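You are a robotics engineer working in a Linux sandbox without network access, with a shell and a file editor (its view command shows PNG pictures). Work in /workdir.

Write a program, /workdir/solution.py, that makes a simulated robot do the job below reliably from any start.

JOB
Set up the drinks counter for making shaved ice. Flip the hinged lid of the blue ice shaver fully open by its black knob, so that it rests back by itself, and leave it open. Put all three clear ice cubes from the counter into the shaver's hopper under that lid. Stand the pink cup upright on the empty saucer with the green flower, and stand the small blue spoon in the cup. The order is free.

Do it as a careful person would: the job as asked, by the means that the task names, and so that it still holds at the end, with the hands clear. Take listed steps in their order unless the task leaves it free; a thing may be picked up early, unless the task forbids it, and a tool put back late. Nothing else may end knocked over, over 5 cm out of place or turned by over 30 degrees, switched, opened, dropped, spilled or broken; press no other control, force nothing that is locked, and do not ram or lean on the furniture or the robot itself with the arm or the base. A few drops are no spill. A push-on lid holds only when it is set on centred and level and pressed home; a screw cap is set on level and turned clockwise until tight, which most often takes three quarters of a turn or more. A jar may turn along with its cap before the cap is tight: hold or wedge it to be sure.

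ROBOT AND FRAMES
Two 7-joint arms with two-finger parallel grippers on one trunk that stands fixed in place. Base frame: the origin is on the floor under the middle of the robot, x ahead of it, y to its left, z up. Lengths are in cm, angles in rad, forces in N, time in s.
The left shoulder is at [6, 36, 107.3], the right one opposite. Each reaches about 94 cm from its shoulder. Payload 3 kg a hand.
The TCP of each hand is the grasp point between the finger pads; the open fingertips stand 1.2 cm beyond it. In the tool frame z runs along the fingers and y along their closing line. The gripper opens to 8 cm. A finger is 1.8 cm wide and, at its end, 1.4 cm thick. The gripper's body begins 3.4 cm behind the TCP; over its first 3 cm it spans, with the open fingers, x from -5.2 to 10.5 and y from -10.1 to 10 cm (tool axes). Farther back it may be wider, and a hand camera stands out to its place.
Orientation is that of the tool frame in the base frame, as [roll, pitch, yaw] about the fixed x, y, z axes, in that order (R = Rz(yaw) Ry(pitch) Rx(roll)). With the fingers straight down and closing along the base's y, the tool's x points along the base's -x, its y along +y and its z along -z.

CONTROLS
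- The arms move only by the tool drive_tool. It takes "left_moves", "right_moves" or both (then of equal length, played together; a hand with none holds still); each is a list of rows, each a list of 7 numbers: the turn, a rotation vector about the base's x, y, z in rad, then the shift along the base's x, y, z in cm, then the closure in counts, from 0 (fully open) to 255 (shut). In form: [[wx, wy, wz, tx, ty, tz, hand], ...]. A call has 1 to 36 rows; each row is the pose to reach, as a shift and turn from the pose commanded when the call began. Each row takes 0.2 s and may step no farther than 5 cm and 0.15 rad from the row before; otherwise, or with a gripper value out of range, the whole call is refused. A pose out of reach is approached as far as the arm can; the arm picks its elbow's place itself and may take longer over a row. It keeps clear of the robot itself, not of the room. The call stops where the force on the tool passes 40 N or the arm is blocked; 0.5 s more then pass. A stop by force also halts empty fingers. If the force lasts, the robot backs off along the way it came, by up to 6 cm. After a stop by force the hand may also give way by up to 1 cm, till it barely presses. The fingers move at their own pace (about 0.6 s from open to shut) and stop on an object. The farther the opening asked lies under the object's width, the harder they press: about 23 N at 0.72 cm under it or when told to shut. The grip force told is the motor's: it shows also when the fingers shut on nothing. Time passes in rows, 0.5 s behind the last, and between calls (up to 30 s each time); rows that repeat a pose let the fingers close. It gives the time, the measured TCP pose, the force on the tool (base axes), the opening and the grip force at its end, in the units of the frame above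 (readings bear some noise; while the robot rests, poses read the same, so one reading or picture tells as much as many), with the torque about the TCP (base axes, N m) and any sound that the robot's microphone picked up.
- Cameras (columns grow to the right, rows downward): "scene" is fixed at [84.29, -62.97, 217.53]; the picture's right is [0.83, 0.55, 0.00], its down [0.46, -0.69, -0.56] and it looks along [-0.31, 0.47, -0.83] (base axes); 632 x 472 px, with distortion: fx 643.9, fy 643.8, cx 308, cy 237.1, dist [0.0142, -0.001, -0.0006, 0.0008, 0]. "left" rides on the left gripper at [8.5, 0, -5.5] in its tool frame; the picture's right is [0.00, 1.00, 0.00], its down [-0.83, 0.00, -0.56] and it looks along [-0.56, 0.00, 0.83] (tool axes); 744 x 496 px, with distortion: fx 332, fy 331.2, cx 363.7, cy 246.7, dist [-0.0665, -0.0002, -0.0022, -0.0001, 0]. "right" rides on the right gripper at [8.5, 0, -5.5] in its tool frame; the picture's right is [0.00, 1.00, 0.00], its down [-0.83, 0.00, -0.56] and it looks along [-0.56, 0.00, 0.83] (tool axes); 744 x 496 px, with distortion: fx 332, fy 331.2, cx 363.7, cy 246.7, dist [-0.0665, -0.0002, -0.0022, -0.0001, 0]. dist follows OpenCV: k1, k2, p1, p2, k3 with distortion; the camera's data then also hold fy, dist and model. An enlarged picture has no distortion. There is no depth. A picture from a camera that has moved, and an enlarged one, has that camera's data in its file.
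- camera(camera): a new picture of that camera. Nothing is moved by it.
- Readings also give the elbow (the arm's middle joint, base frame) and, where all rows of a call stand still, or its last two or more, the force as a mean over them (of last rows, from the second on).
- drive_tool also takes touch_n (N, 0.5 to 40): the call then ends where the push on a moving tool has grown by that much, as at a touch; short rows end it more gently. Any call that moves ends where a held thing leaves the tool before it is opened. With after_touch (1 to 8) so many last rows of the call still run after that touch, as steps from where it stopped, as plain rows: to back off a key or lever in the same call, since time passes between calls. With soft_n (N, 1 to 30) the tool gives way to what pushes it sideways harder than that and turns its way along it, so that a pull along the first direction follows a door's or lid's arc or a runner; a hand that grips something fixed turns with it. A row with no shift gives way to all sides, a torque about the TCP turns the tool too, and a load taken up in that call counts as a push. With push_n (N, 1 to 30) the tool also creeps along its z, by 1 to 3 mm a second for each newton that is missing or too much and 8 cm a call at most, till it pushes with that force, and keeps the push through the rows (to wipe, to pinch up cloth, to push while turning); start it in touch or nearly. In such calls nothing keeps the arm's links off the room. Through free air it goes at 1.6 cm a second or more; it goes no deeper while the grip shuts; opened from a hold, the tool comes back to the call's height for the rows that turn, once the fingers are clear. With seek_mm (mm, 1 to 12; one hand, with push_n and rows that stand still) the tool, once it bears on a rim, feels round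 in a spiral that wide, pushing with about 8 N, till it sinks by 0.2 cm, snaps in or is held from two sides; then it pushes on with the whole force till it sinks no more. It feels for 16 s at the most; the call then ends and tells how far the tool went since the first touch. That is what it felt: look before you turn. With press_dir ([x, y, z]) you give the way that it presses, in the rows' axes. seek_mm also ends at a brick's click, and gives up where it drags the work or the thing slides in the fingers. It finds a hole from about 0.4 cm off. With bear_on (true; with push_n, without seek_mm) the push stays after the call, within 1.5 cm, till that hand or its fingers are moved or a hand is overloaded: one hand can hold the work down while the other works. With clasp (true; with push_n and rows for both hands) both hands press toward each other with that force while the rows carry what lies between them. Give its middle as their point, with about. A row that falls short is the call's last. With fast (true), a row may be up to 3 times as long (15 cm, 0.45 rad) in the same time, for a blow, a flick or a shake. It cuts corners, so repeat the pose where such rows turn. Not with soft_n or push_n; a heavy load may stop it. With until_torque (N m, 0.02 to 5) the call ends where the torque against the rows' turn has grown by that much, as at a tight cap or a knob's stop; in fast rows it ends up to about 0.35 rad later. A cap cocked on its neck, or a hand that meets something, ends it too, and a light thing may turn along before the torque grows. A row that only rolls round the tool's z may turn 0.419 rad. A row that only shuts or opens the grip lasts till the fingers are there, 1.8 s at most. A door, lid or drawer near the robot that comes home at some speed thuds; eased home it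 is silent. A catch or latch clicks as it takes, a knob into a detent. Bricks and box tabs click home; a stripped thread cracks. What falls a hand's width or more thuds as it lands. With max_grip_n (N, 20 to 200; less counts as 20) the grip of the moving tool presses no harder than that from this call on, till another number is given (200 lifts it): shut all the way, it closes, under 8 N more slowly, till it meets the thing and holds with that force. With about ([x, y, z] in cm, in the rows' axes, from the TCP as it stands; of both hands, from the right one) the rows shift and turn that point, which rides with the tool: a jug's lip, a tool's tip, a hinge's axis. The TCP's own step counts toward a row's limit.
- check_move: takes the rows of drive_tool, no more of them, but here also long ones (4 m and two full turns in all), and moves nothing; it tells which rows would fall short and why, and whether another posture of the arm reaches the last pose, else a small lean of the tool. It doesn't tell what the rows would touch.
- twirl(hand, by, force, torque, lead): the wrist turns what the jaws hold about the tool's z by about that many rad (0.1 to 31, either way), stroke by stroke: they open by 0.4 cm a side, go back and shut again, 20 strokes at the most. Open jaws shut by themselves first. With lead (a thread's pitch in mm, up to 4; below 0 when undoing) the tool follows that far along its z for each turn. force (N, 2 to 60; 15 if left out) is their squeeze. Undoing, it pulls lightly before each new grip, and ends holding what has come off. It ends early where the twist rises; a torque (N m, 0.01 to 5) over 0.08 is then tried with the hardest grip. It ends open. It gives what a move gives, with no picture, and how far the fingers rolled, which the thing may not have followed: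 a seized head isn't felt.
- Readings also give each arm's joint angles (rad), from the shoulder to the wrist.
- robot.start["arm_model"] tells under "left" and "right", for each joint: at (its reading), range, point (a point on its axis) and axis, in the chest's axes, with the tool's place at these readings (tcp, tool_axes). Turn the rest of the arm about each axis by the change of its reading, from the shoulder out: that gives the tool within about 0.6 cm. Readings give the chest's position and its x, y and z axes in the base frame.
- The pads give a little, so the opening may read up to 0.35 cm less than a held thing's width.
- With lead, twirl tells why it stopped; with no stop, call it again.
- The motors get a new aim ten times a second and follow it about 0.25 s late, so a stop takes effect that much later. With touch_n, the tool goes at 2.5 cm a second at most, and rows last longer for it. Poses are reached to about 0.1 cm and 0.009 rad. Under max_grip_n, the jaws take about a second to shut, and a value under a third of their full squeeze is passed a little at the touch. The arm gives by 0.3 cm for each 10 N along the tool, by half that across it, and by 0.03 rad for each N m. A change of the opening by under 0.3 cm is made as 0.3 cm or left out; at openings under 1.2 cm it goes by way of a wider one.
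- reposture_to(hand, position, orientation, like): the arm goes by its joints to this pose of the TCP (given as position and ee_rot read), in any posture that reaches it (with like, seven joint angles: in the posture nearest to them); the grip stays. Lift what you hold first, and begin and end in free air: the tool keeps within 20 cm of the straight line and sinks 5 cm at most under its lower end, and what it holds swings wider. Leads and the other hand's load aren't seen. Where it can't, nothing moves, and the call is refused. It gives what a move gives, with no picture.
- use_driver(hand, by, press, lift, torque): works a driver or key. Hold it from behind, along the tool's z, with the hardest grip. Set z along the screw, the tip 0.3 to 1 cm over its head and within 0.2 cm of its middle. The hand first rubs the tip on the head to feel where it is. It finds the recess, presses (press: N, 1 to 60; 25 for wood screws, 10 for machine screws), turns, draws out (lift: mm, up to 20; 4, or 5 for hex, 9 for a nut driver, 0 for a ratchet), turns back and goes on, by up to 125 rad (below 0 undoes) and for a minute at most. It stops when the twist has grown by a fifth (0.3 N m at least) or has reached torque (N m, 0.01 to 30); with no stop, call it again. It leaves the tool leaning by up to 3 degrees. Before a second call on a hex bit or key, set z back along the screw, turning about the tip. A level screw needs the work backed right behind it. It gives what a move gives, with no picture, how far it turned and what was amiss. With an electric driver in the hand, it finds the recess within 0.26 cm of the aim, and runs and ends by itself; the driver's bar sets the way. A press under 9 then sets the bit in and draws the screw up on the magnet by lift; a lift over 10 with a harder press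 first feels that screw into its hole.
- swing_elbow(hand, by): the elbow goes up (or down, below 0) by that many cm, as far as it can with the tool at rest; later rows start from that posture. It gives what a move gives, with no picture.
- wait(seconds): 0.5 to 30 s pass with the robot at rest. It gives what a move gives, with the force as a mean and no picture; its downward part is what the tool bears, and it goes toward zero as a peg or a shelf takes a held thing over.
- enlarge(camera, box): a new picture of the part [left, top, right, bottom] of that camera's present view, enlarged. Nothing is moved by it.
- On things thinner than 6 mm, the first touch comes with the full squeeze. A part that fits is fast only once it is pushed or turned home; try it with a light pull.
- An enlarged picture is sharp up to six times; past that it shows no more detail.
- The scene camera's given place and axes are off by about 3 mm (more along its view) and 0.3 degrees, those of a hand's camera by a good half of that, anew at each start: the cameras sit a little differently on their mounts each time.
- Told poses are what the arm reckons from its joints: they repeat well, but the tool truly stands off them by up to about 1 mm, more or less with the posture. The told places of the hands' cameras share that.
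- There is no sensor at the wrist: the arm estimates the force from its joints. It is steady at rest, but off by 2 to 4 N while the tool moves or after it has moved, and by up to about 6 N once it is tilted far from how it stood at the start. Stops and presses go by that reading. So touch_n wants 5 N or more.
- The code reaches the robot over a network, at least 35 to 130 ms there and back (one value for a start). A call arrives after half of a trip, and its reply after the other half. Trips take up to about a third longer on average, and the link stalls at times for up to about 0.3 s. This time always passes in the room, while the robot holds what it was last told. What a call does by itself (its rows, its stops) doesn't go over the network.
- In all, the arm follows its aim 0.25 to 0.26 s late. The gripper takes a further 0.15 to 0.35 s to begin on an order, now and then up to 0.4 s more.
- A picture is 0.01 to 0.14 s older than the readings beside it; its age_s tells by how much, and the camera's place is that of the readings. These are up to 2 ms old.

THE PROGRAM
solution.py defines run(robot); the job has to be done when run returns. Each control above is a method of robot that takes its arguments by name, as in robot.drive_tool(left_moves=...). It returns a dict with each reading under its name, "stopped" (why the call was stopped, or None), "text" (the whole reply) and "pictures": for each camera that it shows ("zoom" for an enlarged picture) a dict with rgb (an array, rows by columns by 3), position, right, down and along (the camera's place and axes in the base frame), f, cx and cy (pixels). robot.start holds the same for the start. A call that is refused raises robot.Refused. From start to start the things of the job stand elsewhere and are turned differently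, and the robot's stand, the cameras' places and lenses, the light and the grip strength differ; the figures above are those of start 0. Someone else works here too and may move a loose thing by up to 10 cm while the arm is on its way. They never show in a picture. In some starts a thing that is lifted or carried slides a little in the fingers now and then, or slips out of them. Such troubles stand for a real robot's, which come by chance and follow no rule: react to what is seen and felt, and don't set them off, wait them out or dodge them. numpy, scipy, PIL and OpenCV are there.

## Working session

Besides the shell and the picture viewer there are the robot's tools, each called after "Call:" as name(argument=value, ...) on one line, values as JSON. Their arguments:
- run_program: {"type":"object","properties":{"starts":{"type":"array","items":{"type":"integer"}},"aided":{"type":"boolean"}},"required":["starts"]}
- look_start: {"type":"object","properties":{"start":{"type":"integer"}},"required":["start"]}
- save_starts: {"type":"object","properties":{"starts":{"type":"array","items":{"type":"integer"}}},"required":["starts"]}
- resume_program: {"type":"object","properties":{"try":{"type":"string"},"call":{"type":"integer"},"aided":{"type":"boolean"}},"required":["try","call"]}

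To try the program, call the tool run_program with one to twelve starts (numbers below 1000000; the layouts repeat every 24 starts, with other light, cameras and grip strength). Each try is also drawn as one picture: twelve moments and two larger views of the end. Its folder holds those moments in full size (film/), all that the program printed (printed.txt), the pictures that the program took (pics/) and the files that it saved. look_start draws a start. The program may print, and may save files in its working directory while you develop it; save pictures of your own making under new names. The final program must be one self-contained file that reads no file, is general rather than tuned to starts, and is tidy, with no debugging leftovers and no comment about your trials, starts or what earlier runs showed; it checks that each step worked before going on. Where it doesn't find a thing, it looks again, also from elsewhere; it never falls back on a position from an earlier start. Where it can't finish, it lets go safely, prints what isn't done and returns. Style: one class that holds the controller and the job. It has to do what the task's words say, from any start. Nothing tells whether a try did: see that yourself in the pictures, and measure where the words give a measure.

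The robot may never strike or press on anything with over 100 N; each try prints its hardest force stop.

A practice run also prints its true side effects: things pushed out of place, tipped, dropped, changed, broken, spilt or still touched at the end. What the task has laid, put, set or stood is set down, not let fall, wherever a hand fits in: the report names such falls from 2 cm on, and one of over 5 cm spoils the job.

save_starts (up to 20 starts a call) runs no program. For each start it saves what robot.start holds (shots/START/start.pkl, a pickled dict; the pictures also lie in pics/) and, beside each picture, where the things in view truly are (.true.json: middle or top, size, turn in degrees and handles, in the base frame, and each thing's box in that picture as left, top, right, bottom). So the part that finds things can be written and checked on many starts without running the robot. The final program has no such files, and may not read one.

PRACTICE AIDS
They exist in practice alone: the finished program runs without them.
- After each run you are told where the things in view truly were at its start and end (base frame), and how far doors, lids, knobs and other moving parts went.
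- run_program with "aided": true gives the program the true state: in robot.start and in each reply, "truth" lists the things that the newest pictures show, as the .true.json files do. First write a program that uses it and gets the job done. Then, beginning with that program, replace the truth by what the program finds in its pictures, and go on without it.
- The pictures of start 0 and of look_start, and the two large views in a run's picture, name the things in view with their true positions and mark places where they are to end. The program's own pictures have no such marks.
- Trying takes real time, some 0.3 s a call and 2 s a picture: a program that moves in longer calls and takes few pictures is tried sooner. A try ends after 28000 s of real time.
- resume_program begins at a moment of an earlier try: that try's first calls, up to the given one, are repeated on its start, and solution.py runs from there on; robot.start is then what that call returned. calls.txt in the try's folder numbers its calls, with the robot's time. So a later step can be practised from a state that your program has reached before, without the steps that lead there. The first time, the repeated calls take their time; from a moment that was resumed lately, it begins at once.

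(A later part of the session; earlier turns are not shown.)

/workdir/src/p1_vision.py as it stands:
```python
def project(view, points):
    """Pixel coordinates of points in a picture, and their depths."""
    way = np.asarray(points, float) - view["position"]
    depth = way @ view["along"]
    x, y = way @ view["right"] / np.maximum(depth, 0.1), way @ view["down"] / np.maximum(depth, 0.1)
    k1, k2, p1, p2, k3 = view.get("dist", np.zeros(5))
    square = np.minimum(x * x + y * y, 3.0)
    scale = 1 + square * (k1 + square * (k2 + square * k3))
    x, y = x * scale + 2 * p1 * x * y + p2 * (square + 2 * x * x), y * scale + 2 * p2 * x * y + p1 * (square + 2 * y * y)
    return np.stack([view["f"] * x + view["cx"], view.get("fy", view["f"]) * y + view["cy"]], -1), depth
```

```bash
cd /workdir && ls -la && wc -l src/* && cat build.sh && cat src/p0_head.py
```

```text
total 136
drwxr-xr-x  8 agent agent  4096 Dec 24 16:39 .
drwxr-xr-x 22 root  root   4096 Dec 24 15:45 ..
-rwxr-xr-x  1 agent agent   114 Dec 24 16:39 build.sh
-rw-r--r--  1 agent agent  2687 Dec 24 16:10 exlib.py
-rw-r--r--  1 agent agent  4085 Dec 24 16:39 fake.py
-rw-r--r--  1 agent agent  1932 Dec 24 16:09 k1.py
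-rw-r--r--  1 agent agent   681 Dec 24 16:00 lsstarts.py
-rw-r--r--  1 agent agent  1159 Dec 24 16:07 m1.py
-rw-r--r--  1 agent agent   308 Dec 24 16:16 m2.py
-rw-r--r--  1 agent agent  1102 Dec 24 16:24 m3.py
-rw-r--r--  1 agent agent   757 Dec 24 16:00 mont.py
drwxr-xr-x  2 agent agent  4096 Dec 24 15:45 pics
drwxr-xr-x  6 agent agent  4096 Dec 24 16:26 runs
drwxr-xr-x 26 agent agent  4096 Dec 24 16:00 shots
-rw-r--r--  1 agent agent 64261 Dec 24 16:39 solution.py
drwxr-xr-x  2 agent agent  4096 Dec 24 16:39 src
drwxr-xr-x  3 agent agent  4096 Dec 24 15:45 start0
-rw-r--r--  1 agent agent  2156 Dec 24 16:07 util.py
drwxr-xr-x  2 agent agent  4096 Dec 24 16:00 v
  105 src/aided.py
  182 src/p0_head.py
   12 src/p1_vision.py
  342 src/p2_arm.py
   32 src/p3_look.py
  466 src/p4_job.py
 1139 total
#!/bin/bash
cd /workdir/src; cat p0_head.py p1_vision.py p2_arm.py p3_look.py p4_job.py $@ > /workdir/solution.py
"""Sets up the drinks counter: opens the ice shaver, loads the ice, stands the cup and the spoon.

Things are found by fitting their outlines to camera pictures. Each hand motion is picked from many
candidates by testing reach and clearance on a model of the arms and the counter. Lengths are in cm
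and in the base frame; angles are in degrees unless they belong to joints or to rows.
"""
import itertools

import cv2
import numpy as np
from scipy import ndimage
from scipy.spatial.transform import Rotation

HANDS = ("left", "right")
SIDE = {"left": 1.0, "right": -1.0}
AHEAD, LEFT, UP = np.eye(3)
FINGERS_DOWN = np.diag([-1.0, 1.0, -1.0])

# The robot: full opening, wrist geometry, hand camera in the tool frame, postures that seed the IK.
OPEN = 8.0
WRIST_BACK, WRIST_OFFSET, WRIST_REACH = 20.7, 8.8, 71.3
CAMERA_AT = np.array([8.5, 0.0, -5.5])
CAMERA_AXES = np.array([[0.0, -0.8265, -0.563], [1.0, 0.0, 0.0], [0.0, -0.563, 0.8265]])
REST_POSTURE = np.array([-0.35, -0.75, 0.0, 1.95, 0.0, 1.75, -0.9])
SEEDS = np.array([[-1.1, 0.5, 1.3, 1.7, -0.6, 1.2, 0.0], [-0.5, 0.3, 0.6, 1.7, -0.2, 1.2, 0.0],
                  [0.0, 0.2, 0.0, 1.7, 0.0, 1.2, 0.0], [0.5, 0.3, -0.6, 1.7, 0.2, 1.2, 0.0],
                  [1.1, 0.5, -1.3, 1.7, 0.6, 1.2, 0.0], [0.0, 0.2, 0.0, 1.7, 1.4, 1.5, 0.0],
                  [0.0, 0.2, 0.0, 1.7, -1.4, 1.5, 0.0]])
# Balls round the forearm with all joints at zero: link, offset from the wrist (y inward), radius.
ARM_BALLS = np.array([[3, 8.2, 5, -38.4, 6.5], [3, 8.2, -5, -38.4, 6.5], [3, 2, 0, -32, 6.5],
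                      [4, 0, 0, -26, 6.2], [4, 0, 0, -21, 6.2], [4, 0, 3, -16.5, 5.5],
                      [4, 0, 7.5, -13, 3.8], [4, 0, 8.5, -9.5, 3.6], [4, 0, 8.5, -5.5, 4.2],
                      [4, 0, 7.5, 0, 5.6], [4, 0, 3.5, 0, 5.5], [5, 0, -0.5, 0, 5.7],
                      [5, -4.4, 0, 0, 5.3]])

# The furniture and the things. The shaver's points are given from the middle of its foot.
COUNTER, COUNTER_DEPTH = 90.0, 57.5
HINGE = np.array([5.7, 0.0, 26.4])
KNOB = np.array([-3.0, 0.0, 28.55])
KNOB_WIDTH, LID_OPEN, LID_STAYS = 2.2, 110.0, 68.0
HOPPER_FLOOR, HOPPER_HALF = 20.4, 4.8
CUBE_HALF = np.array([1.4, 1.4, 1.3])
CUBES = 3
CUP_HEIGHT, CUP_RIM, CUP_FOOT, CUP_FLOOR = 6.6, 4.9, 3.25, 0.4
SAUCER_RADIUS, SAUCER_HEIGHT, SAUCER_WELL = 8.5, 2.0, 1.0
SPOON_HALF = 7.0


def unit(vector):
    vector = np.asarray(vector, float)
    return vector / np.linalg.norm(vector, axis=-1, keepdims=True)


def turn(axis, degrees):
    """Rotation matrices about one or many unit axes by one or many angles."""
    vectors = np.asarray(axis, float) * np.radians(degrees)[..., None]
    return Rotation.from_rotvec(vectors.reshape(-1, 3)).as_matrix().reshape(vectors.shape + (3,))


def turn_between(start, end):
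    """Rotation vectors, in base axes, that lead from one orientation to the other."""
    relative = end @ np.swapaxes(start, -1, -2)
    return Rotation.from_matrix(relative.reshape(-1, 3, 3)).as_rotvec().reshape(relative.shape[:-1])


def apply(rotations, vectors):
    return np.einsum("...ij,...j->...i", rotations, vectors)


def axes_along(z, x_hint):
    """Right-handed axes with the given z, and x as near to the hint as can be."""
    z = unit(z)
    y = unit(np.cross(z, x_hint))
    return np.stack([np.cross(y, z), y, np.broadcast_to(z, y.shape)], -1)


def heading(degrees):
    return turn(UP, degrees)[..., 0]


def combinations(*choices):
    """One array per list of choices; together they run through every combination."""
    return np.array(list(itertools.product(*choices)), float).T


def stroke(poses, steps):
    """Fills in waypoints between key poses (position, axes), each of them one or a batch."""
    shape = np.broadcast_shapes(*[np.shape(p)[:-1] for p, _ in poses], *[r.shape[:-2] for _, r in poses])
    poses = [(np.broadcast_to(p, shape + (3,)), np.broadcast_to(r, shape + (3, 3))) for p, r in poses]
    points, axes = [poses[0][0]], [poses[0][1]]
    for (p0, r0), (p1, r1), count in zip(poses, poses[1:], steps):
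        swing = turn_between(r0, r1)
        for share in np.arange(1, count + 1) / count:
            points.append(p0 + share * (p1 - p0))
            axes.append(turn(swing, np.degrees(share)) @ r0)
    return np.stack(points, -2), np.stack(axes, -3)


def box(low, high, origin=np.zeros(3), axes=np.eye(3)):
    """A solid is (centre, axes, half sizes, whether it is round about its z)."""
    low, high = np.array(low, float), np.array(high, float)
    return origin + axes @ (low + high) / 2, axes, (high - low) / 2, False


def rod(start, end, radius, origin=np.zeros(3), axes=np.eye(3)):
    start, end = origin + axes @ np.array(start, float), origin + axes @ np.array(end, float)
    length = np.linalg.norm(end - start)
    return (start + end) / 2, axes_along(end - start, [0.48, 0.6, 0.64]), np.array([radius, radius, length / 2]), True


COUNTER_SOLID = box([0, -150, 0], [200, 150, COUNTER])


def gaps(points, radii, solids, cap=6.0):
    """Least distance, up to the cap, from each set of balls (..., n, 3) to the solids."""
    flat = np.ascontiguousarray(points.reshape(-1, 3).T, np.float32)
    low, high = flat.min(1), flat.max(1)
    within = cap + np.max(radii)
    nearest = np.full(flat.shape[1], within, np.float32)
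    for centre, axes, half, is_round in solids:
        extent = np.abs(axes) @ half + within
        if np.any(centre - extent > high) or np.any(centre + extent < low):
            continue
        x, y, z = np.abs(axes.T.astype(np.float32) @ flat - (centre @ axes).astype(np.float32)[:, None])
        beyond = [np.sqrt(x * x + y * y) - float(half[0])] if is_round else [x - float(half[0]), y - float(half[1])]
        beyond.append(z - float(half[2]))
        outside = np.sqrt(sum(np.maximum(d, 0) ** 2 for d in beyond))
        np.minimum(nearest, outside + np.minimum(np.maximum.reduce(beyond), 0), out=nearest)
    return np.minimum((nearest.reshape(points.shape[:-1]) - radii).min(-1), cap)


def hand_balls(width):
    """Balls (x, y, z, radius) in the tool frame that trace the fingers, hand, camera and wrist."""
    profile = [(0, 1.2), (1.4, 1.2), (0, 0.2), (1.75, 0.2), (0, -0.8), (2.1, -0.8), (2.4, -1.6), (2.7, -2.4)]
    balls = [(x, side * (width / 2 + y), z, 0) for side in (-1, 1) for y, z in profile for x in (-0.95, 0.95)]
    balls += [(x, y, -3.4, 0) for x in (-2.1, 0, 2.1) for y in np.linspace(-10.2, 10.2, 17)]
    balls += [(0, y, z, 2.6) for y in np.linspace(-8, 8, 7) for z in (-6.2, -9.4, -12.4)]
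    balls += [(-5, y, z, 0.3) for y in (-1.7, 1.7) for z in (-4.4, -7.8)]
    balls += [(9.3, -1, -6.6, 2.1), (9.3, 1, -6.6, 2.1), (6.3, 0, -8, 1.2), (4, 0, -9, 1.2)]
    balls += [(0, 0, z, 5.0) for z in (-14, -17.5, -21.5, -25.5)]
    return np.array(balls)


def placed(points, positions, axes):
    """Points (n, 3) of a frame, in base coordinates, for one pose of that frame or a batch."""
    return points @ np.swapaxes(axes, -1, -2) + np.asarray(positions)[..., None, :]


def viewpoint(eye, target, picture_top):
    """The tool pose that puts the hand's camera at the eye, looking at the target."""
    axes = axes_along(target - eye, np.cross(target - eye, picture_top)) @ CAMERA_AXES.T
    return eye - axes @ CAMERA_AT, axes


def compose(frame, pose):
    """A pose (position, axes) that is given in a frame, in the coordinates that the frame is given in."""
    return frame[0] + apply(frame[1], pose[0]), frame[1] @ pose[1]


def inverse(frame):
    back = np.swapaxes(frame[1], -1, -2)
    return -apply(back, frame[0]), back


def levelled(axes):
    """The axes, turned by the shortest way until their z points up."""
    lean = np.cross(axes[:, 2], UP) + 1e-9
    return turn(unit(lean), np.degrees(np.arccos(np.clip(axes[2, 2], -1, 1)))) @ axes


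def circle(radius, height, count=24):
    return heading(np.arange(count) * 360 / count) * radius + height * UP


def cube_corners():
    return combinations(*[(-1, 1)] * 3).T * CUBE_HALF


def as_balls(points, radius=0.0):
    return np.c_[points, np.full(len(points), radius)]
```

```bash
cd /workdir && cat src/p1_vision.py src/p2_arm.py src/p3_look.py
```

```text
def project(view, points):
    """Pixel coordinates of points in a picture, and their depths."""
    way = np.asarray(points, float) - view["position"]
    depth = way @ view["along"]
    x, y = way @ view["right"] / np.maximum(depth, 0.1), way @ view["down"] / np.maximum(depth, 0.1)
    k1, k2, p1, p2, k3 = view.get("dist", np.zeros(5))
    square = np.minimum(x * x + y * y, 3.0)
    scale = 1 + square * (k1 + square * (k2 + square * k3))
    x, y = x * scale + 2 * p1 * x * y + p2 * (square + 2 * x * x), y * scale + 2 * p2 * x * y + p1 * (square + 2 * y * y)
    return np.stack([view["f"] * x + view["cx"], view.get("fy", view["f"]) * y + view["cy"]], -1), depth


class ShavedIceSetup:
    """The controller and the job. A step that goes wrong raises RuntimeError and is tried again."""

    def __init__(self, robot):
        self.robot = robot
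        self.reading = robot.start
        self.random = np.random.default_rng(0)
        self.arms = {hand: self.arm_model(hand) for hand in HANDS}
        self.parked = {hand: self.rest_posture(hand) for hand in HANDS}
        self.aim = {hand: self.pose(hand) for hand in HANDS}
        self.opening = dict.fromkeys(HANDS, OPEN)
        self.load = dict.fromkeys(HANDS)
        self.front = self.end = self.shaver = self.grater = None
        self.saucer = self.cup = self.spoon = None
        self.lid = 0.0
        self.cubes, self.in_hopper, self.false_cubes = [], [], []
        self.loaded = 0

    # ---------------------------------------------------------------- kinematics

    def arm_model(self, hand):
        """The arm's joint points and axes and its tool pose, as they stand with all joints at zero."""
        told = self.robot.start["arm_model"][hand]
        chest = np.array(self.robot.start["chest position"])
        points, axes = np.array(told["point"]) + chest, unit(told["axis"])
        tcp, tool = np.array(told["tcp"]) + chest, np.array(told["tool_axes"]).T
        for joint, angle in enumerate(told["at"]):
            back, pivot = turn(axes[joint], -np.degrees(angle)), points[joint].copy()
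            points[joint:], axes[joint:] = (points[joint:] - pivot) @ back.T + pivot, axes[joint:] @ back.T
            tcp, tool = back @ (tcp - pivot) + pivot, back @ tool
        return {"points": points, "axes": axes, "cross": np.array([np.cross(np.eye(3), a) for a in axes]),
                "tcp": tcp, "tool": Rotation.from_matrix(tool).as_matrix(), "limits": np.array(told["range"]).T,
                "balls": points[5] + ARM_BALLS[:, 1:4] * [1, -SIDE[hand], 1]}

    def links(self, hand, joints):
        """Rotation and shift of each link away from the zero posture, and the tool pose."""
        arm = self.arms[hand]
        sin, cos = np.sin(joints)[..., None, None], np.cos(joints)[..., None, None]
        own = np.eye(3) + sin * arm["cross"] + (1 - cos) * (arm["cross"] @ arm["cross"])
        rotations, shifts = [np.eye(3)], [np.zeros(3)]
        for joint, point in enumerate(arm["points"]):
            rotations.append(rotations[-1] @ own[..., joint, :, :])
            shifts.append(shifts[-1] + rotations[-2] @ point - rotations[-1] @ point)
        tool = rotations[-1] @ arm["tcp"] + shifts[-1], rotations[-1] @ arm["tool"]
        return np.stack(rotations[1:], -3), np.stack(shifts[1:], -2), tool

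    def solve(self, hand, joints, positions, axes, rounds):
        """Least-motion IK, which is how the arm itself moves. Gives the joints and which of them fit."""
        arm = self.arms[hand]
        for left_to_do in range(rounds, -1, -1):
            rotations, shifts, (tcp, tool) = self.links(hand, joints)
            error = np.concatenate([(positions - tcp) / 50, turn_between(tool, axes)], -1)
            if not left_to_do:
                return joints, np.abs(error).max(-1) < 0.002
            along, at = apply(rotations, arm["axes"]), apply(rotations, arm["points"]) + shifts
            effect = np.concatenate([np.cross(along, tcp[..., None, :] - at) / 50, along], -1)
            damping = (1e-5 + 0.05 * np.sum(error ** 2, -1))[..., None, None] * np.eye(6)
            step = (effect @ np.linalg.solve(np.swapaxes(effect, -1, -2) @ effect + damping, error[..., None]))[..., 0]
            step /= np.maximum(1, np.abs(step).max(-1, keepdims=True) / 0.5)
            joints = np.clip(joints + step, arm["limits"][0] + 0.08, arm["limits"][1] - 0.08)

    def seeds(self, hand, positions, axes):
        """Rough postures (n, k, 7), with the elbow in different places, that point at the poses."""
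        arm = self.arms[hand]
        way = positions - arm["points"][0]
        joints = np.repeat(SEEDS[None], len(way), 0)
        joints[..., 0] -= SIDE[hand] * np.arctan2(way[:, 1], way[:, 0])[:, None]
        rotations, _, (_, tool) = self.links(hand, joints)
        roll = np.sum(turn_between(tool, axes[:, None]) * (rotations[..., 6, :, :] @ arm["axes"][6]), -1)
        middle = arm["limits"][:, 6].mean()
        joints[..., 6] = np.clip((roll - middle + np.pi) % (2 * np.pi) - np.pi + middle, *arm["limits"][:, 6])
        return joints

    def in_reach(self, hand, positions, axes):
        way = positions - WRIST_BACK * axes[..., 2] - self.arms[hand]["points"][0]
        along = np.sum(way * axes[..., 2], -1)
        across = np.sqrt(np.maximum(np.sum(way ** 2, -1) - along ** 2, 0))
        return np.hypot(along, across - WRIST_OFFSET) < WRIST_REACH

    def forearm(self, hand, joints):
        """Centres of the forearm's balls, and the tool pose."""
        rotations, shifts, tool = self.links(hand, joints)
        link = ARM_BALLS[:, 0].astype(int)
        return apply(rotations[..., link, :, :], self.arms[hand]["balls"]) + shifts[..., link, :], tool

    def rest_posture(self, hand):
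        """The posture in which the arm waits at its side, with its camera overlooking the counter."""
        pose = viewpoint(np.array([24.0, 46.0 * SIDE[hand], 141.0]), np.array([58.0, 0.0, COUNTER + 8]), -UP)
        return self.solve(hand, REST_POSTURE, *pose, 40)[0]

    def joints(self, hand):
        return np.array(self.reading[hand + "_joint angles"])

    def pose(self, hand):
        return (np.array(self.reading[hand + "_position"]),
                Rotation.from_euler("xyz", self.reading[hand + "_ee_rot"]).as_matrix())

    def width(self, hand):
        return self.reading[hand + "_grip_width"]

    @staticmethod
    def other(hand):
        return HANDS[1 - HANDS.index(hand)]

    # ---------------------------------------------------------------- the model of the room

    def lid_frame(self, angles):
        """The frame in which the lid, opened by these angles, has the coordinates of the shut lid."""
        foot, axes = self.shaver
        swung = axes @ turn(LEFT, angles)
        return foot + axes @ HINGE - swung @ HINGE, swung

    def lid_plate(self, angle):
        return box([-5.4, -5.5, 26.05], [5.5, 5.5, 26.6], *self.lid_frame(angle))

    def solids(self, without=()):
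        """Everything that stands on or behind the counter, as far as it is known."""
        parts = {"wall": [box([(self.front or 20.0) + COUNTER_DEPTH, -150, 0], [200, 150, 250])]}
        if self.shaver is not None:
            wall = box([HOPPER_HALF, -6.2, HOPPER_FLOOR - 1], [6.2, 6.2, 26])
            foot, axes = self.shaver
            parts["shaver"] = [box([-10, -9, 0], [10, 9, 1.5], foot, axes),
                               box([-6.2, -6.2, 15.4], [6.2, 6.2, HOPPER_FLOOR], foot, axes),
                               box([3.5, -8.6, 0], [9.5, -4, 16], foot, axes),
                               box([3.5, 4, 0], [9.5, 8.6, 16], foot, axes),
                               rod([0, -7.6, 16.5], [0, -7.6, 26.9], 1.0, foot, axes),
                               rod([0, -7.9, 26.5], [0, -16.6, 26.5], 1.6, foot, axes)]
            parts["hopper"] = [(foot + a @ wall[0], a, wall[2], False) for a in axes @ turn(UP, np.arange(4) * 90)]
            parts["lid"] = [self.lid_plate(self.lid), rod(KNOB - 2 * UP, KNOB + 0.6 * UP, 1.1, *self.lid_frame(self.lid))]
        if self.grater is not None:
            parts["grater"] = [rod([0, 0, 0], [0, 0, 3], 7, *self.grater), rod([0, 0, 0], [0, 0, 12], 3, *self.grater),
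                               rod([-10.2, 0, 15.5], [3.2, 0, 15.5], 4.6, *self.grater),
                               box([-7.7, -3.7, 15], [-0.3, 3.7, 25.7], *self.grater),
                               box([3, -1.7, 14], [12.5, 1.7, 24.7], *self.grater)]
        if self.saucer is not None:
            parts["saucer"] = [rod([0, 0, 0], [0, 0, SAUCER_HEIGHT], SAUCER_RADIUS, self.saucer)]
        if self.cup is not None:
            parts["cup"] = [rod([0, 0, 0], [0, 0, CUP_HEIGHT], CUP_RIM, *self.cup)]
        if self.spoon is not None:
            parts["spoon"] = [box([-SPOON_HALF, -0.6, -0.2], [3, 0.6, 0.2], *self.spoon),
                              box([3, -1.4, -0.2], [SPOON_HALF, 1.4, 0.2], *self.spoon)]
        parts["cubes"] = [box(-CUBE_HALF, CUBE_HALF, *cube) for cube in self.cubes]
        return [solid for name, solids in parts.items() if name not in without for solid in solids]

    def arm_solids(self, hand, joints):
        """Coarse solids round one arm, for the other arm to keep away from."""
        balls, (tcp, tool) = self.forearm(hand, joints)
        elbow, wrist = balls[:2].mean(0), balls[10]
        past = 5 * unit(wrist - elbow)
        return [rod(self.arms[hand]["points"][0] - 10 * UP, elbow, 11), rod(elbow - 2 * past, wrist + past, 11),
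                box([-7, -12, -31], [13, 12, 3], tcp, tool)]

    def tool_balls(self, hand, width):
        load = self.load[hand]
        return hand_balls(width) if load is None else np.r_[hand_balls(width), load["balls"]]

    # ---------------------------------------------------------------- planning

    def choose(self, hands, path, cost, balls, solids, margin=0.35, floor=COUNTER + 0.3, lid=None, from_here=False):
        """Picks the best of a batch of strokes (n, m waypoints), with the arm and the posture for it.

        The balls ride on the tool and keep the margin from the solids. With lid, the angles (n, m)
        at which the lid stands on the way, they also keep out of the moving lid.
        """
        positions, axes = path
        best = None
        for hand in hands:
            around = solids + self.arm_solids(self.other(hand), self.parked[self.other(hand)])
            queue = [i for i in np.argsort(cost) if self.in_reach(hand, positions[i], axes[i]).all()]
            ready, rounds_left = [], 3
            while queue and rounds_left and (best is None or cost[queue[0]] < best["cost"]):
                batch, queue = np.array(queue[:60]), queue[60:]
                points = placed(balls[:, :3], positions[batch], axes[batch])[:, int(from_here):]
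                room = gaps(points, balls[:, 3], around).min(1) - margin
                fits = (room > 0) & ((points[..., 2] - balls[:, 3]).min((1, 2)) > floor)
                if lid is not None:
                    origins, frames = self.lid_frame(lid[batch])
                    as_shut = placed((points - origins[..., None, :]) @ frames, *self.shaver)
                    fits &= gaps(as_shut, balls[:, 3], [self.lid_plate(0.0)]).min(1) > -0.02
                ready += zip(batch[fits], cost[batch[fits]] + 1.5 * np.exp(-room[fits] / 0.7))
                if len(ready) >= 40 or not queue or (best and cost[queue[0]] >= best["cost"]):
                    plan = self.best_posture(hand, path, ready, around, from_here) if ready else None
                    if plan and (best is None or plan["cost"] < best["cost"]):
                        best = plan
                    ready, rounds_left = [], rounds_left - (best is not None)
        return best

    def best_posture(self, hand, path, candidates, solids, from_here):
        """Follows the candidate strokes (index, cost) with the whole arm; gives the cheapest as a plan."""
        index, cost = (np.array(column) for column in zip(*candidates))
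        now, limits = self.joints(hand), self.arms[hand]["limits"]
        joints = np.tile(now, (len(index), 1, 1))
        if not from_here:
            joints = np.concatenate([joints, self.seeds(hand, path[0][index, 0], path[1][index, 0])], 1)
        index, cost = np.repeat(index, joints.shape[1]), np.repeat(cost, joints.shape[1])
        trail = joints.reshape(-1, 1, 7)
        for step in range(path[0].shape[1]):
            joints, fits = self.solve(hand, trail[:, -1], path[0][index, step], path[1][index, step], 4 if step else 22)
            fits &= joints[:, 3] > 0.62
            if step:
                fits &= np.abs(joints - trail[:, -1]).max(1) < 0.45
            trail, index, cost = np.concatenate([trail, joints[:, None]], 1)[fits], index[fits], cost[fits]
            if not len(index):
                return None
        trail = trail[:, 1:]
        room = gaps(self.forearm(hand, trail)[0], ARM_BALLS[:, 4], solids + [COUNTER_SOLID])
        room = room[:, int(from_here):].min(1) - 0.8
        slack = np.minimum(trail - limits[0], limits[1] - trail).min((1, 2))
        cost = (cost + 2 * np.exp(-room / 1.5) + 2 * np.exp(-slack / 0.15) + 0.25 * np.abs(trail[:, 0] - now).max(1)
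                + 0.1 * np.abs(np.diff(trail, axis=1)).max(2, initial=0).sum(1) + 0.15 * np.abs(trail[:, 0, [2, 4]]).sum(1))
        if not np.any(room > 0):
            return None
        pick = np.argmin(np.where(room > 0, cost, np.inf))
        return {"hand": hand, "index": index[pick], "cost": cost[pick], "joints": trail[pick],
                "positions": path[0][index[pick]], "axes": path[1][index[pick]]}

    def route(self, hand, goal):
        """Postures that lead to the goal through free air, with straight lines of the joints between."""
        start, limits = self.joints(hand), self.arms[hand]["limits"]
        balls = self.tool_balls(hand, self.width(hand))
        radii = np.r_[balls[:, 3], ARM_BALLS[:, 4]]
        solids = self.solids() + self.arm_solids(self.other(hand), self.joints(self.other(hand))) + [COUNTER_SOLID]

        def room(joints):
            forearm, tool = self.forearm(hand, joints)
            return gaps(np.concatenate([placed(balls[:, :3], *tool), forearm], -2), radii, solids)

        def passable(first, last):
            count = int(np.abs(last - first).max() / 0.03) + 3
            line = np.linspace(first, last, count)
            tcp = self.links(hand, line)[2][0]
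            wanted = np.minimum(2.5, np.minimum(ends[0] + 4 * np.abs(line - start).max(1),
                                                ends[1] + 4 * np.abs(line - goal).max(1)) - 0.25)
            return (np.linalg.norm(tcp - np.linspace(tcp[0], tcp[-1], count), axis=1).max() < 17
                    and tcp[:, 2].min() > min(tcp[0, 2], tcp[-1, 2]) - 4
                    and (self.load[hand] is None or self.over_counter(tcp, 1.0).all()
                         or not self.over_counter(tcp[[0, -1]], 3.0).all())
                    and np.all(room(line[::5]) > wanted[::5]) and np.all(room(line) > wanted))

        ends = room(np.array([start, goal]))
        if passable(start, goal):
            return [goal]
        from_start, to_goal = [[start]], [[goal]]
        for spread in (0.12, 0.2, 0.3, 0.45, 0.6):
            vias = start + self.random.uniform(0, 1, (120, 1)) * (goal - start) + self.random.normal(0, spread, (120, 7))
            vias = np.clip(vias, limits[0] + 0.15, limits[1] - 0.15)
            vias = vias[(room(vias) > 3) & (vias[:, 3] > 0.7) & (vias[:, 3] < 2.75)]
            detour = np.linalg.norm(vias - start, axis=1) + np.linalg.norm(vias - goal, axis=1)
            for via in vias[np.argsort(detour)][:40]:
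                before = next((way + [via] for way in from_start[:4] if passable(way[-1], via)), None)
                after = next(([via] + way for way in to_goal[:4] if passable(via, way[0])), None)
                if before and after:
                    return before[1:] + after[1:]
                from_start += [before] if before else []
                to_goal += [after] if after else []
            from_start[1:] = sorted(from_start[1:], key=lambda way: np.linalg.norm(way[-1] - goal))
            to_goal[1:] = sorted(to_goal[1:], key=lambda way: np.linalg.norm(way[0] - start))
        raise RuntimeError("no free way for the %s arm" % hand)

    def over_counter(self, points, margin):
        return ((points[..., 0] > self.front + margin) & (points[..., 0] < self.front + COUNTER_DEPTH - margin)
                & (points[..., 1] > self.end + margin))

    # ---------------------------------------------------------------- moving

    def settle(self, hand, reply, position, axes):
        """Takes in the reply to a move; tells whether the tool got to where it was sent."""
        self.reading = reply
        at, turned = self.pose(hand)
        arrived = (not reply["stopped"] and np.linalg.norm(at - position) < 0.6
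                   and np.linalg.norm(turn_between(turned, axes)) < 0.05)
        self.aim[hand] = (position, axes) if arrived else (at, turned)
        return arrived

    def glide(self, hand, positions, axes, pace=3.0, **options):
        """Drives the tool through the waypoints, by at most pace cm a row. Tells whether it got through."""
        keys = [self.aim[hand]] + list(zip(np.reshape(positions, (-1, 3)), np.reshape(axes, (-1, 3, 3))))
        lengths = [max(np.linalg.norm(p1 - p0) / pace, np.linalg.norm(turn_between(r0, r1)) / min(0.14, 0.05 * pace))
                   for (p0, r0), (p1, r1) in zip(keys, keys[1:])]
        positions, axes = stroke(keys, [max(1, int(np.ceil(length - 0.02))) for length in lengths])
        closure = round(255 * (1 - self.opening[hand] / OPEN))
        for first in range(1, len(positions), 36):
            part, (at, turned) = slice(first, first + 36), self.aim[hand]
            rows = np.c_[turn_between(turned, axes[part]), positions[part] - at]
            reply = self.robot.drive_tool(**{hand + "_moves": [row + [closure] for row in rows.tolist()]}, **options)
            if not self.settle(hand, reply, positions[part][-1], axes[part][-1]):
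                return False
        return True

    def move(self, hand, positions, axes, pace=3.0, **options):
        if not self.glide(hand, positions, axes, pace, **options):
            raise RuntimeError("the %s hand was held up (%s)" % (hand, self.reading["stopped"] or "it fell short"))

    def grip(self, hand, opening):
        """Sends the fingers to this opening and gives the width at which they stop."""
        if opening != self.opening[hand]:
            self.opening[hand] = opening
            self.glide(hand, *self.aim[hand])
        return self.width(hand)

    def travel(self, hand, goal):
        """Takes the arm through free air into a posture."""
        if np.abs(goal - self.joints(hand)).max() < 0.02:
            return
        for joints in self.route(hand, goal):
            position, axes = self.links(hand, joints)[2]
            reply = self.robot.reposture_to(hand=hand, position=position.tolist(), like=joints.tolist(),
                                            orientation=Rotation.from_matrix(axes).as_euler("xyz").tolist())
            if not self.settle(hand, reply, position, axes):
                raise RuntimeError("the %s arm was held up (%s)" % (hand, reply["stopped"] or "it fell short"))

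    def park(self, hand):
        self.travel(hand, self.parked[hand])

    def begin(self, plan, opening=None):
        """Parks the other arm and brings this one to the first pose of its plan."""
        if plan is None:
            raise RuntimeError("no clear motion was found")
        hand = plan["hand"]
        self.park(self.other(hand))
        if opening is not None:
            self.grip(hand, opening)
        if np.abs(plan["joints"][0] - self.joints(hand)).max() < 0.06:
            self.move(hand, plan["positions"][0], plan["axes"][0])
        else:
            self.travel(hand, plan["joints"][0])
        return hand, plan["positions"], plan["axes"]

    def back_off(self, hand):
        """Draws the tool out of a tight place by the shortest way that gains room."""
        at, axes = self.aim[hand] = self.pose(hand)
        balls = self.tool_balls(hand, self.width(hand))
        solids = self.solids() + [COUNTER_SOLID]
        ways = np.r_[[-axes[:, 2], UP], unit(self.random.normal(size=(80, 3)) - axes[:, 2] + 0.5 * UP)]
        positions, turns = stroke([(at, axes), (at + 7 * ways, axes)], [7])
        room = gaps(placed(balls[:, :3], positions, turns), balls[:, 3], solids)
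        if room[0, 0] > 2:
            return
        merit = np.minimum(room, 2.5).mean(1) + 3 * np.minimum(room.min(1) - room[:, 0], 0) + 0.3 * ways @ ways[0]
        best = np.argmax(np.where(self.in_reach(hand, positions, turns)[:, 1:].all(1), merit, -np.inf))
        self.glide(hand, positions[best, -1], axes, 1.5)

    # ---------------------------------------------------------------- looking

    def shoot(self, camera, around=None, radius=None):
        """A new picture; with a point and a radius, an enlarged one of that much of the view."""
        if around is None:
            return self.robot.camera(camera=camera)["pictures"][camera]
        lens = dict(self.robot.start["pictures"][camera])
        if camera in HANDS:
            lens["position"], axes = compose(self.pose(camera), (CAMERA_AT, CAMERA_AXES))
            lens["right"], lens["down"], lens["along"] = axes.T
        middle, depth = project(lens, around)
        size = np.array(lens["rgb"].shape[1::-1])
        if depth < 5 or np.any(middle < 0) or np.any(middle > size):
            return None
        half = size / 2 * np.clip(lens["f"] * radius / depth / (size[1] / 2), 1 / 6, 0.95)
        middle = np.clip(middle, half, size - 1 - half)
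        corners = [int(value) for value in np.r_[middle - half, middle + half]]
        return self.robot.enlarge(camera=camera, box=corners)["pictures"]["zoom"]

    def view_from(self, target, distance, bearings, elevations, cost_of=None, hands=HANDS):
        """Brings a hand's camera to where it has a free sight of the target. Gives the hand."""
        bearing, elevation, top, spin = combinations(bearings, elevations, [-1, 1], [0, -45, 45])
        outward = apply(turn(UP, bearing) @ turn(LEFT, elevation), -AHEAD)
        eye = target + distance * outward
        picture_top = apply(turn(outward, spin), top[:, None] * apply(turn(UP, bearing) @ turn(LEFT, elevation), UP))
        position, axes = viewpoint(eye, target, picture_top)
        sight = target + np.linspace(8, distance, 12)[:, None] * outward[:, None]
        cost = np.abs(elevation - elevations[0]) / 20 + np.abs(bearing - bearings[0]) / 60 + np.abs(spin) / 90
        cost += 5 * np.maximum(2.5 - gaps(sight, 0.0, self.solids(without=["hopper", "cubes"])), 0)
        plan = self.choose(hands, (position[:, None], axes[:, None]), cost, hand_balls(OPEN), self.solids(), margin=2.5)
        return self.begin(plan)[0]
```

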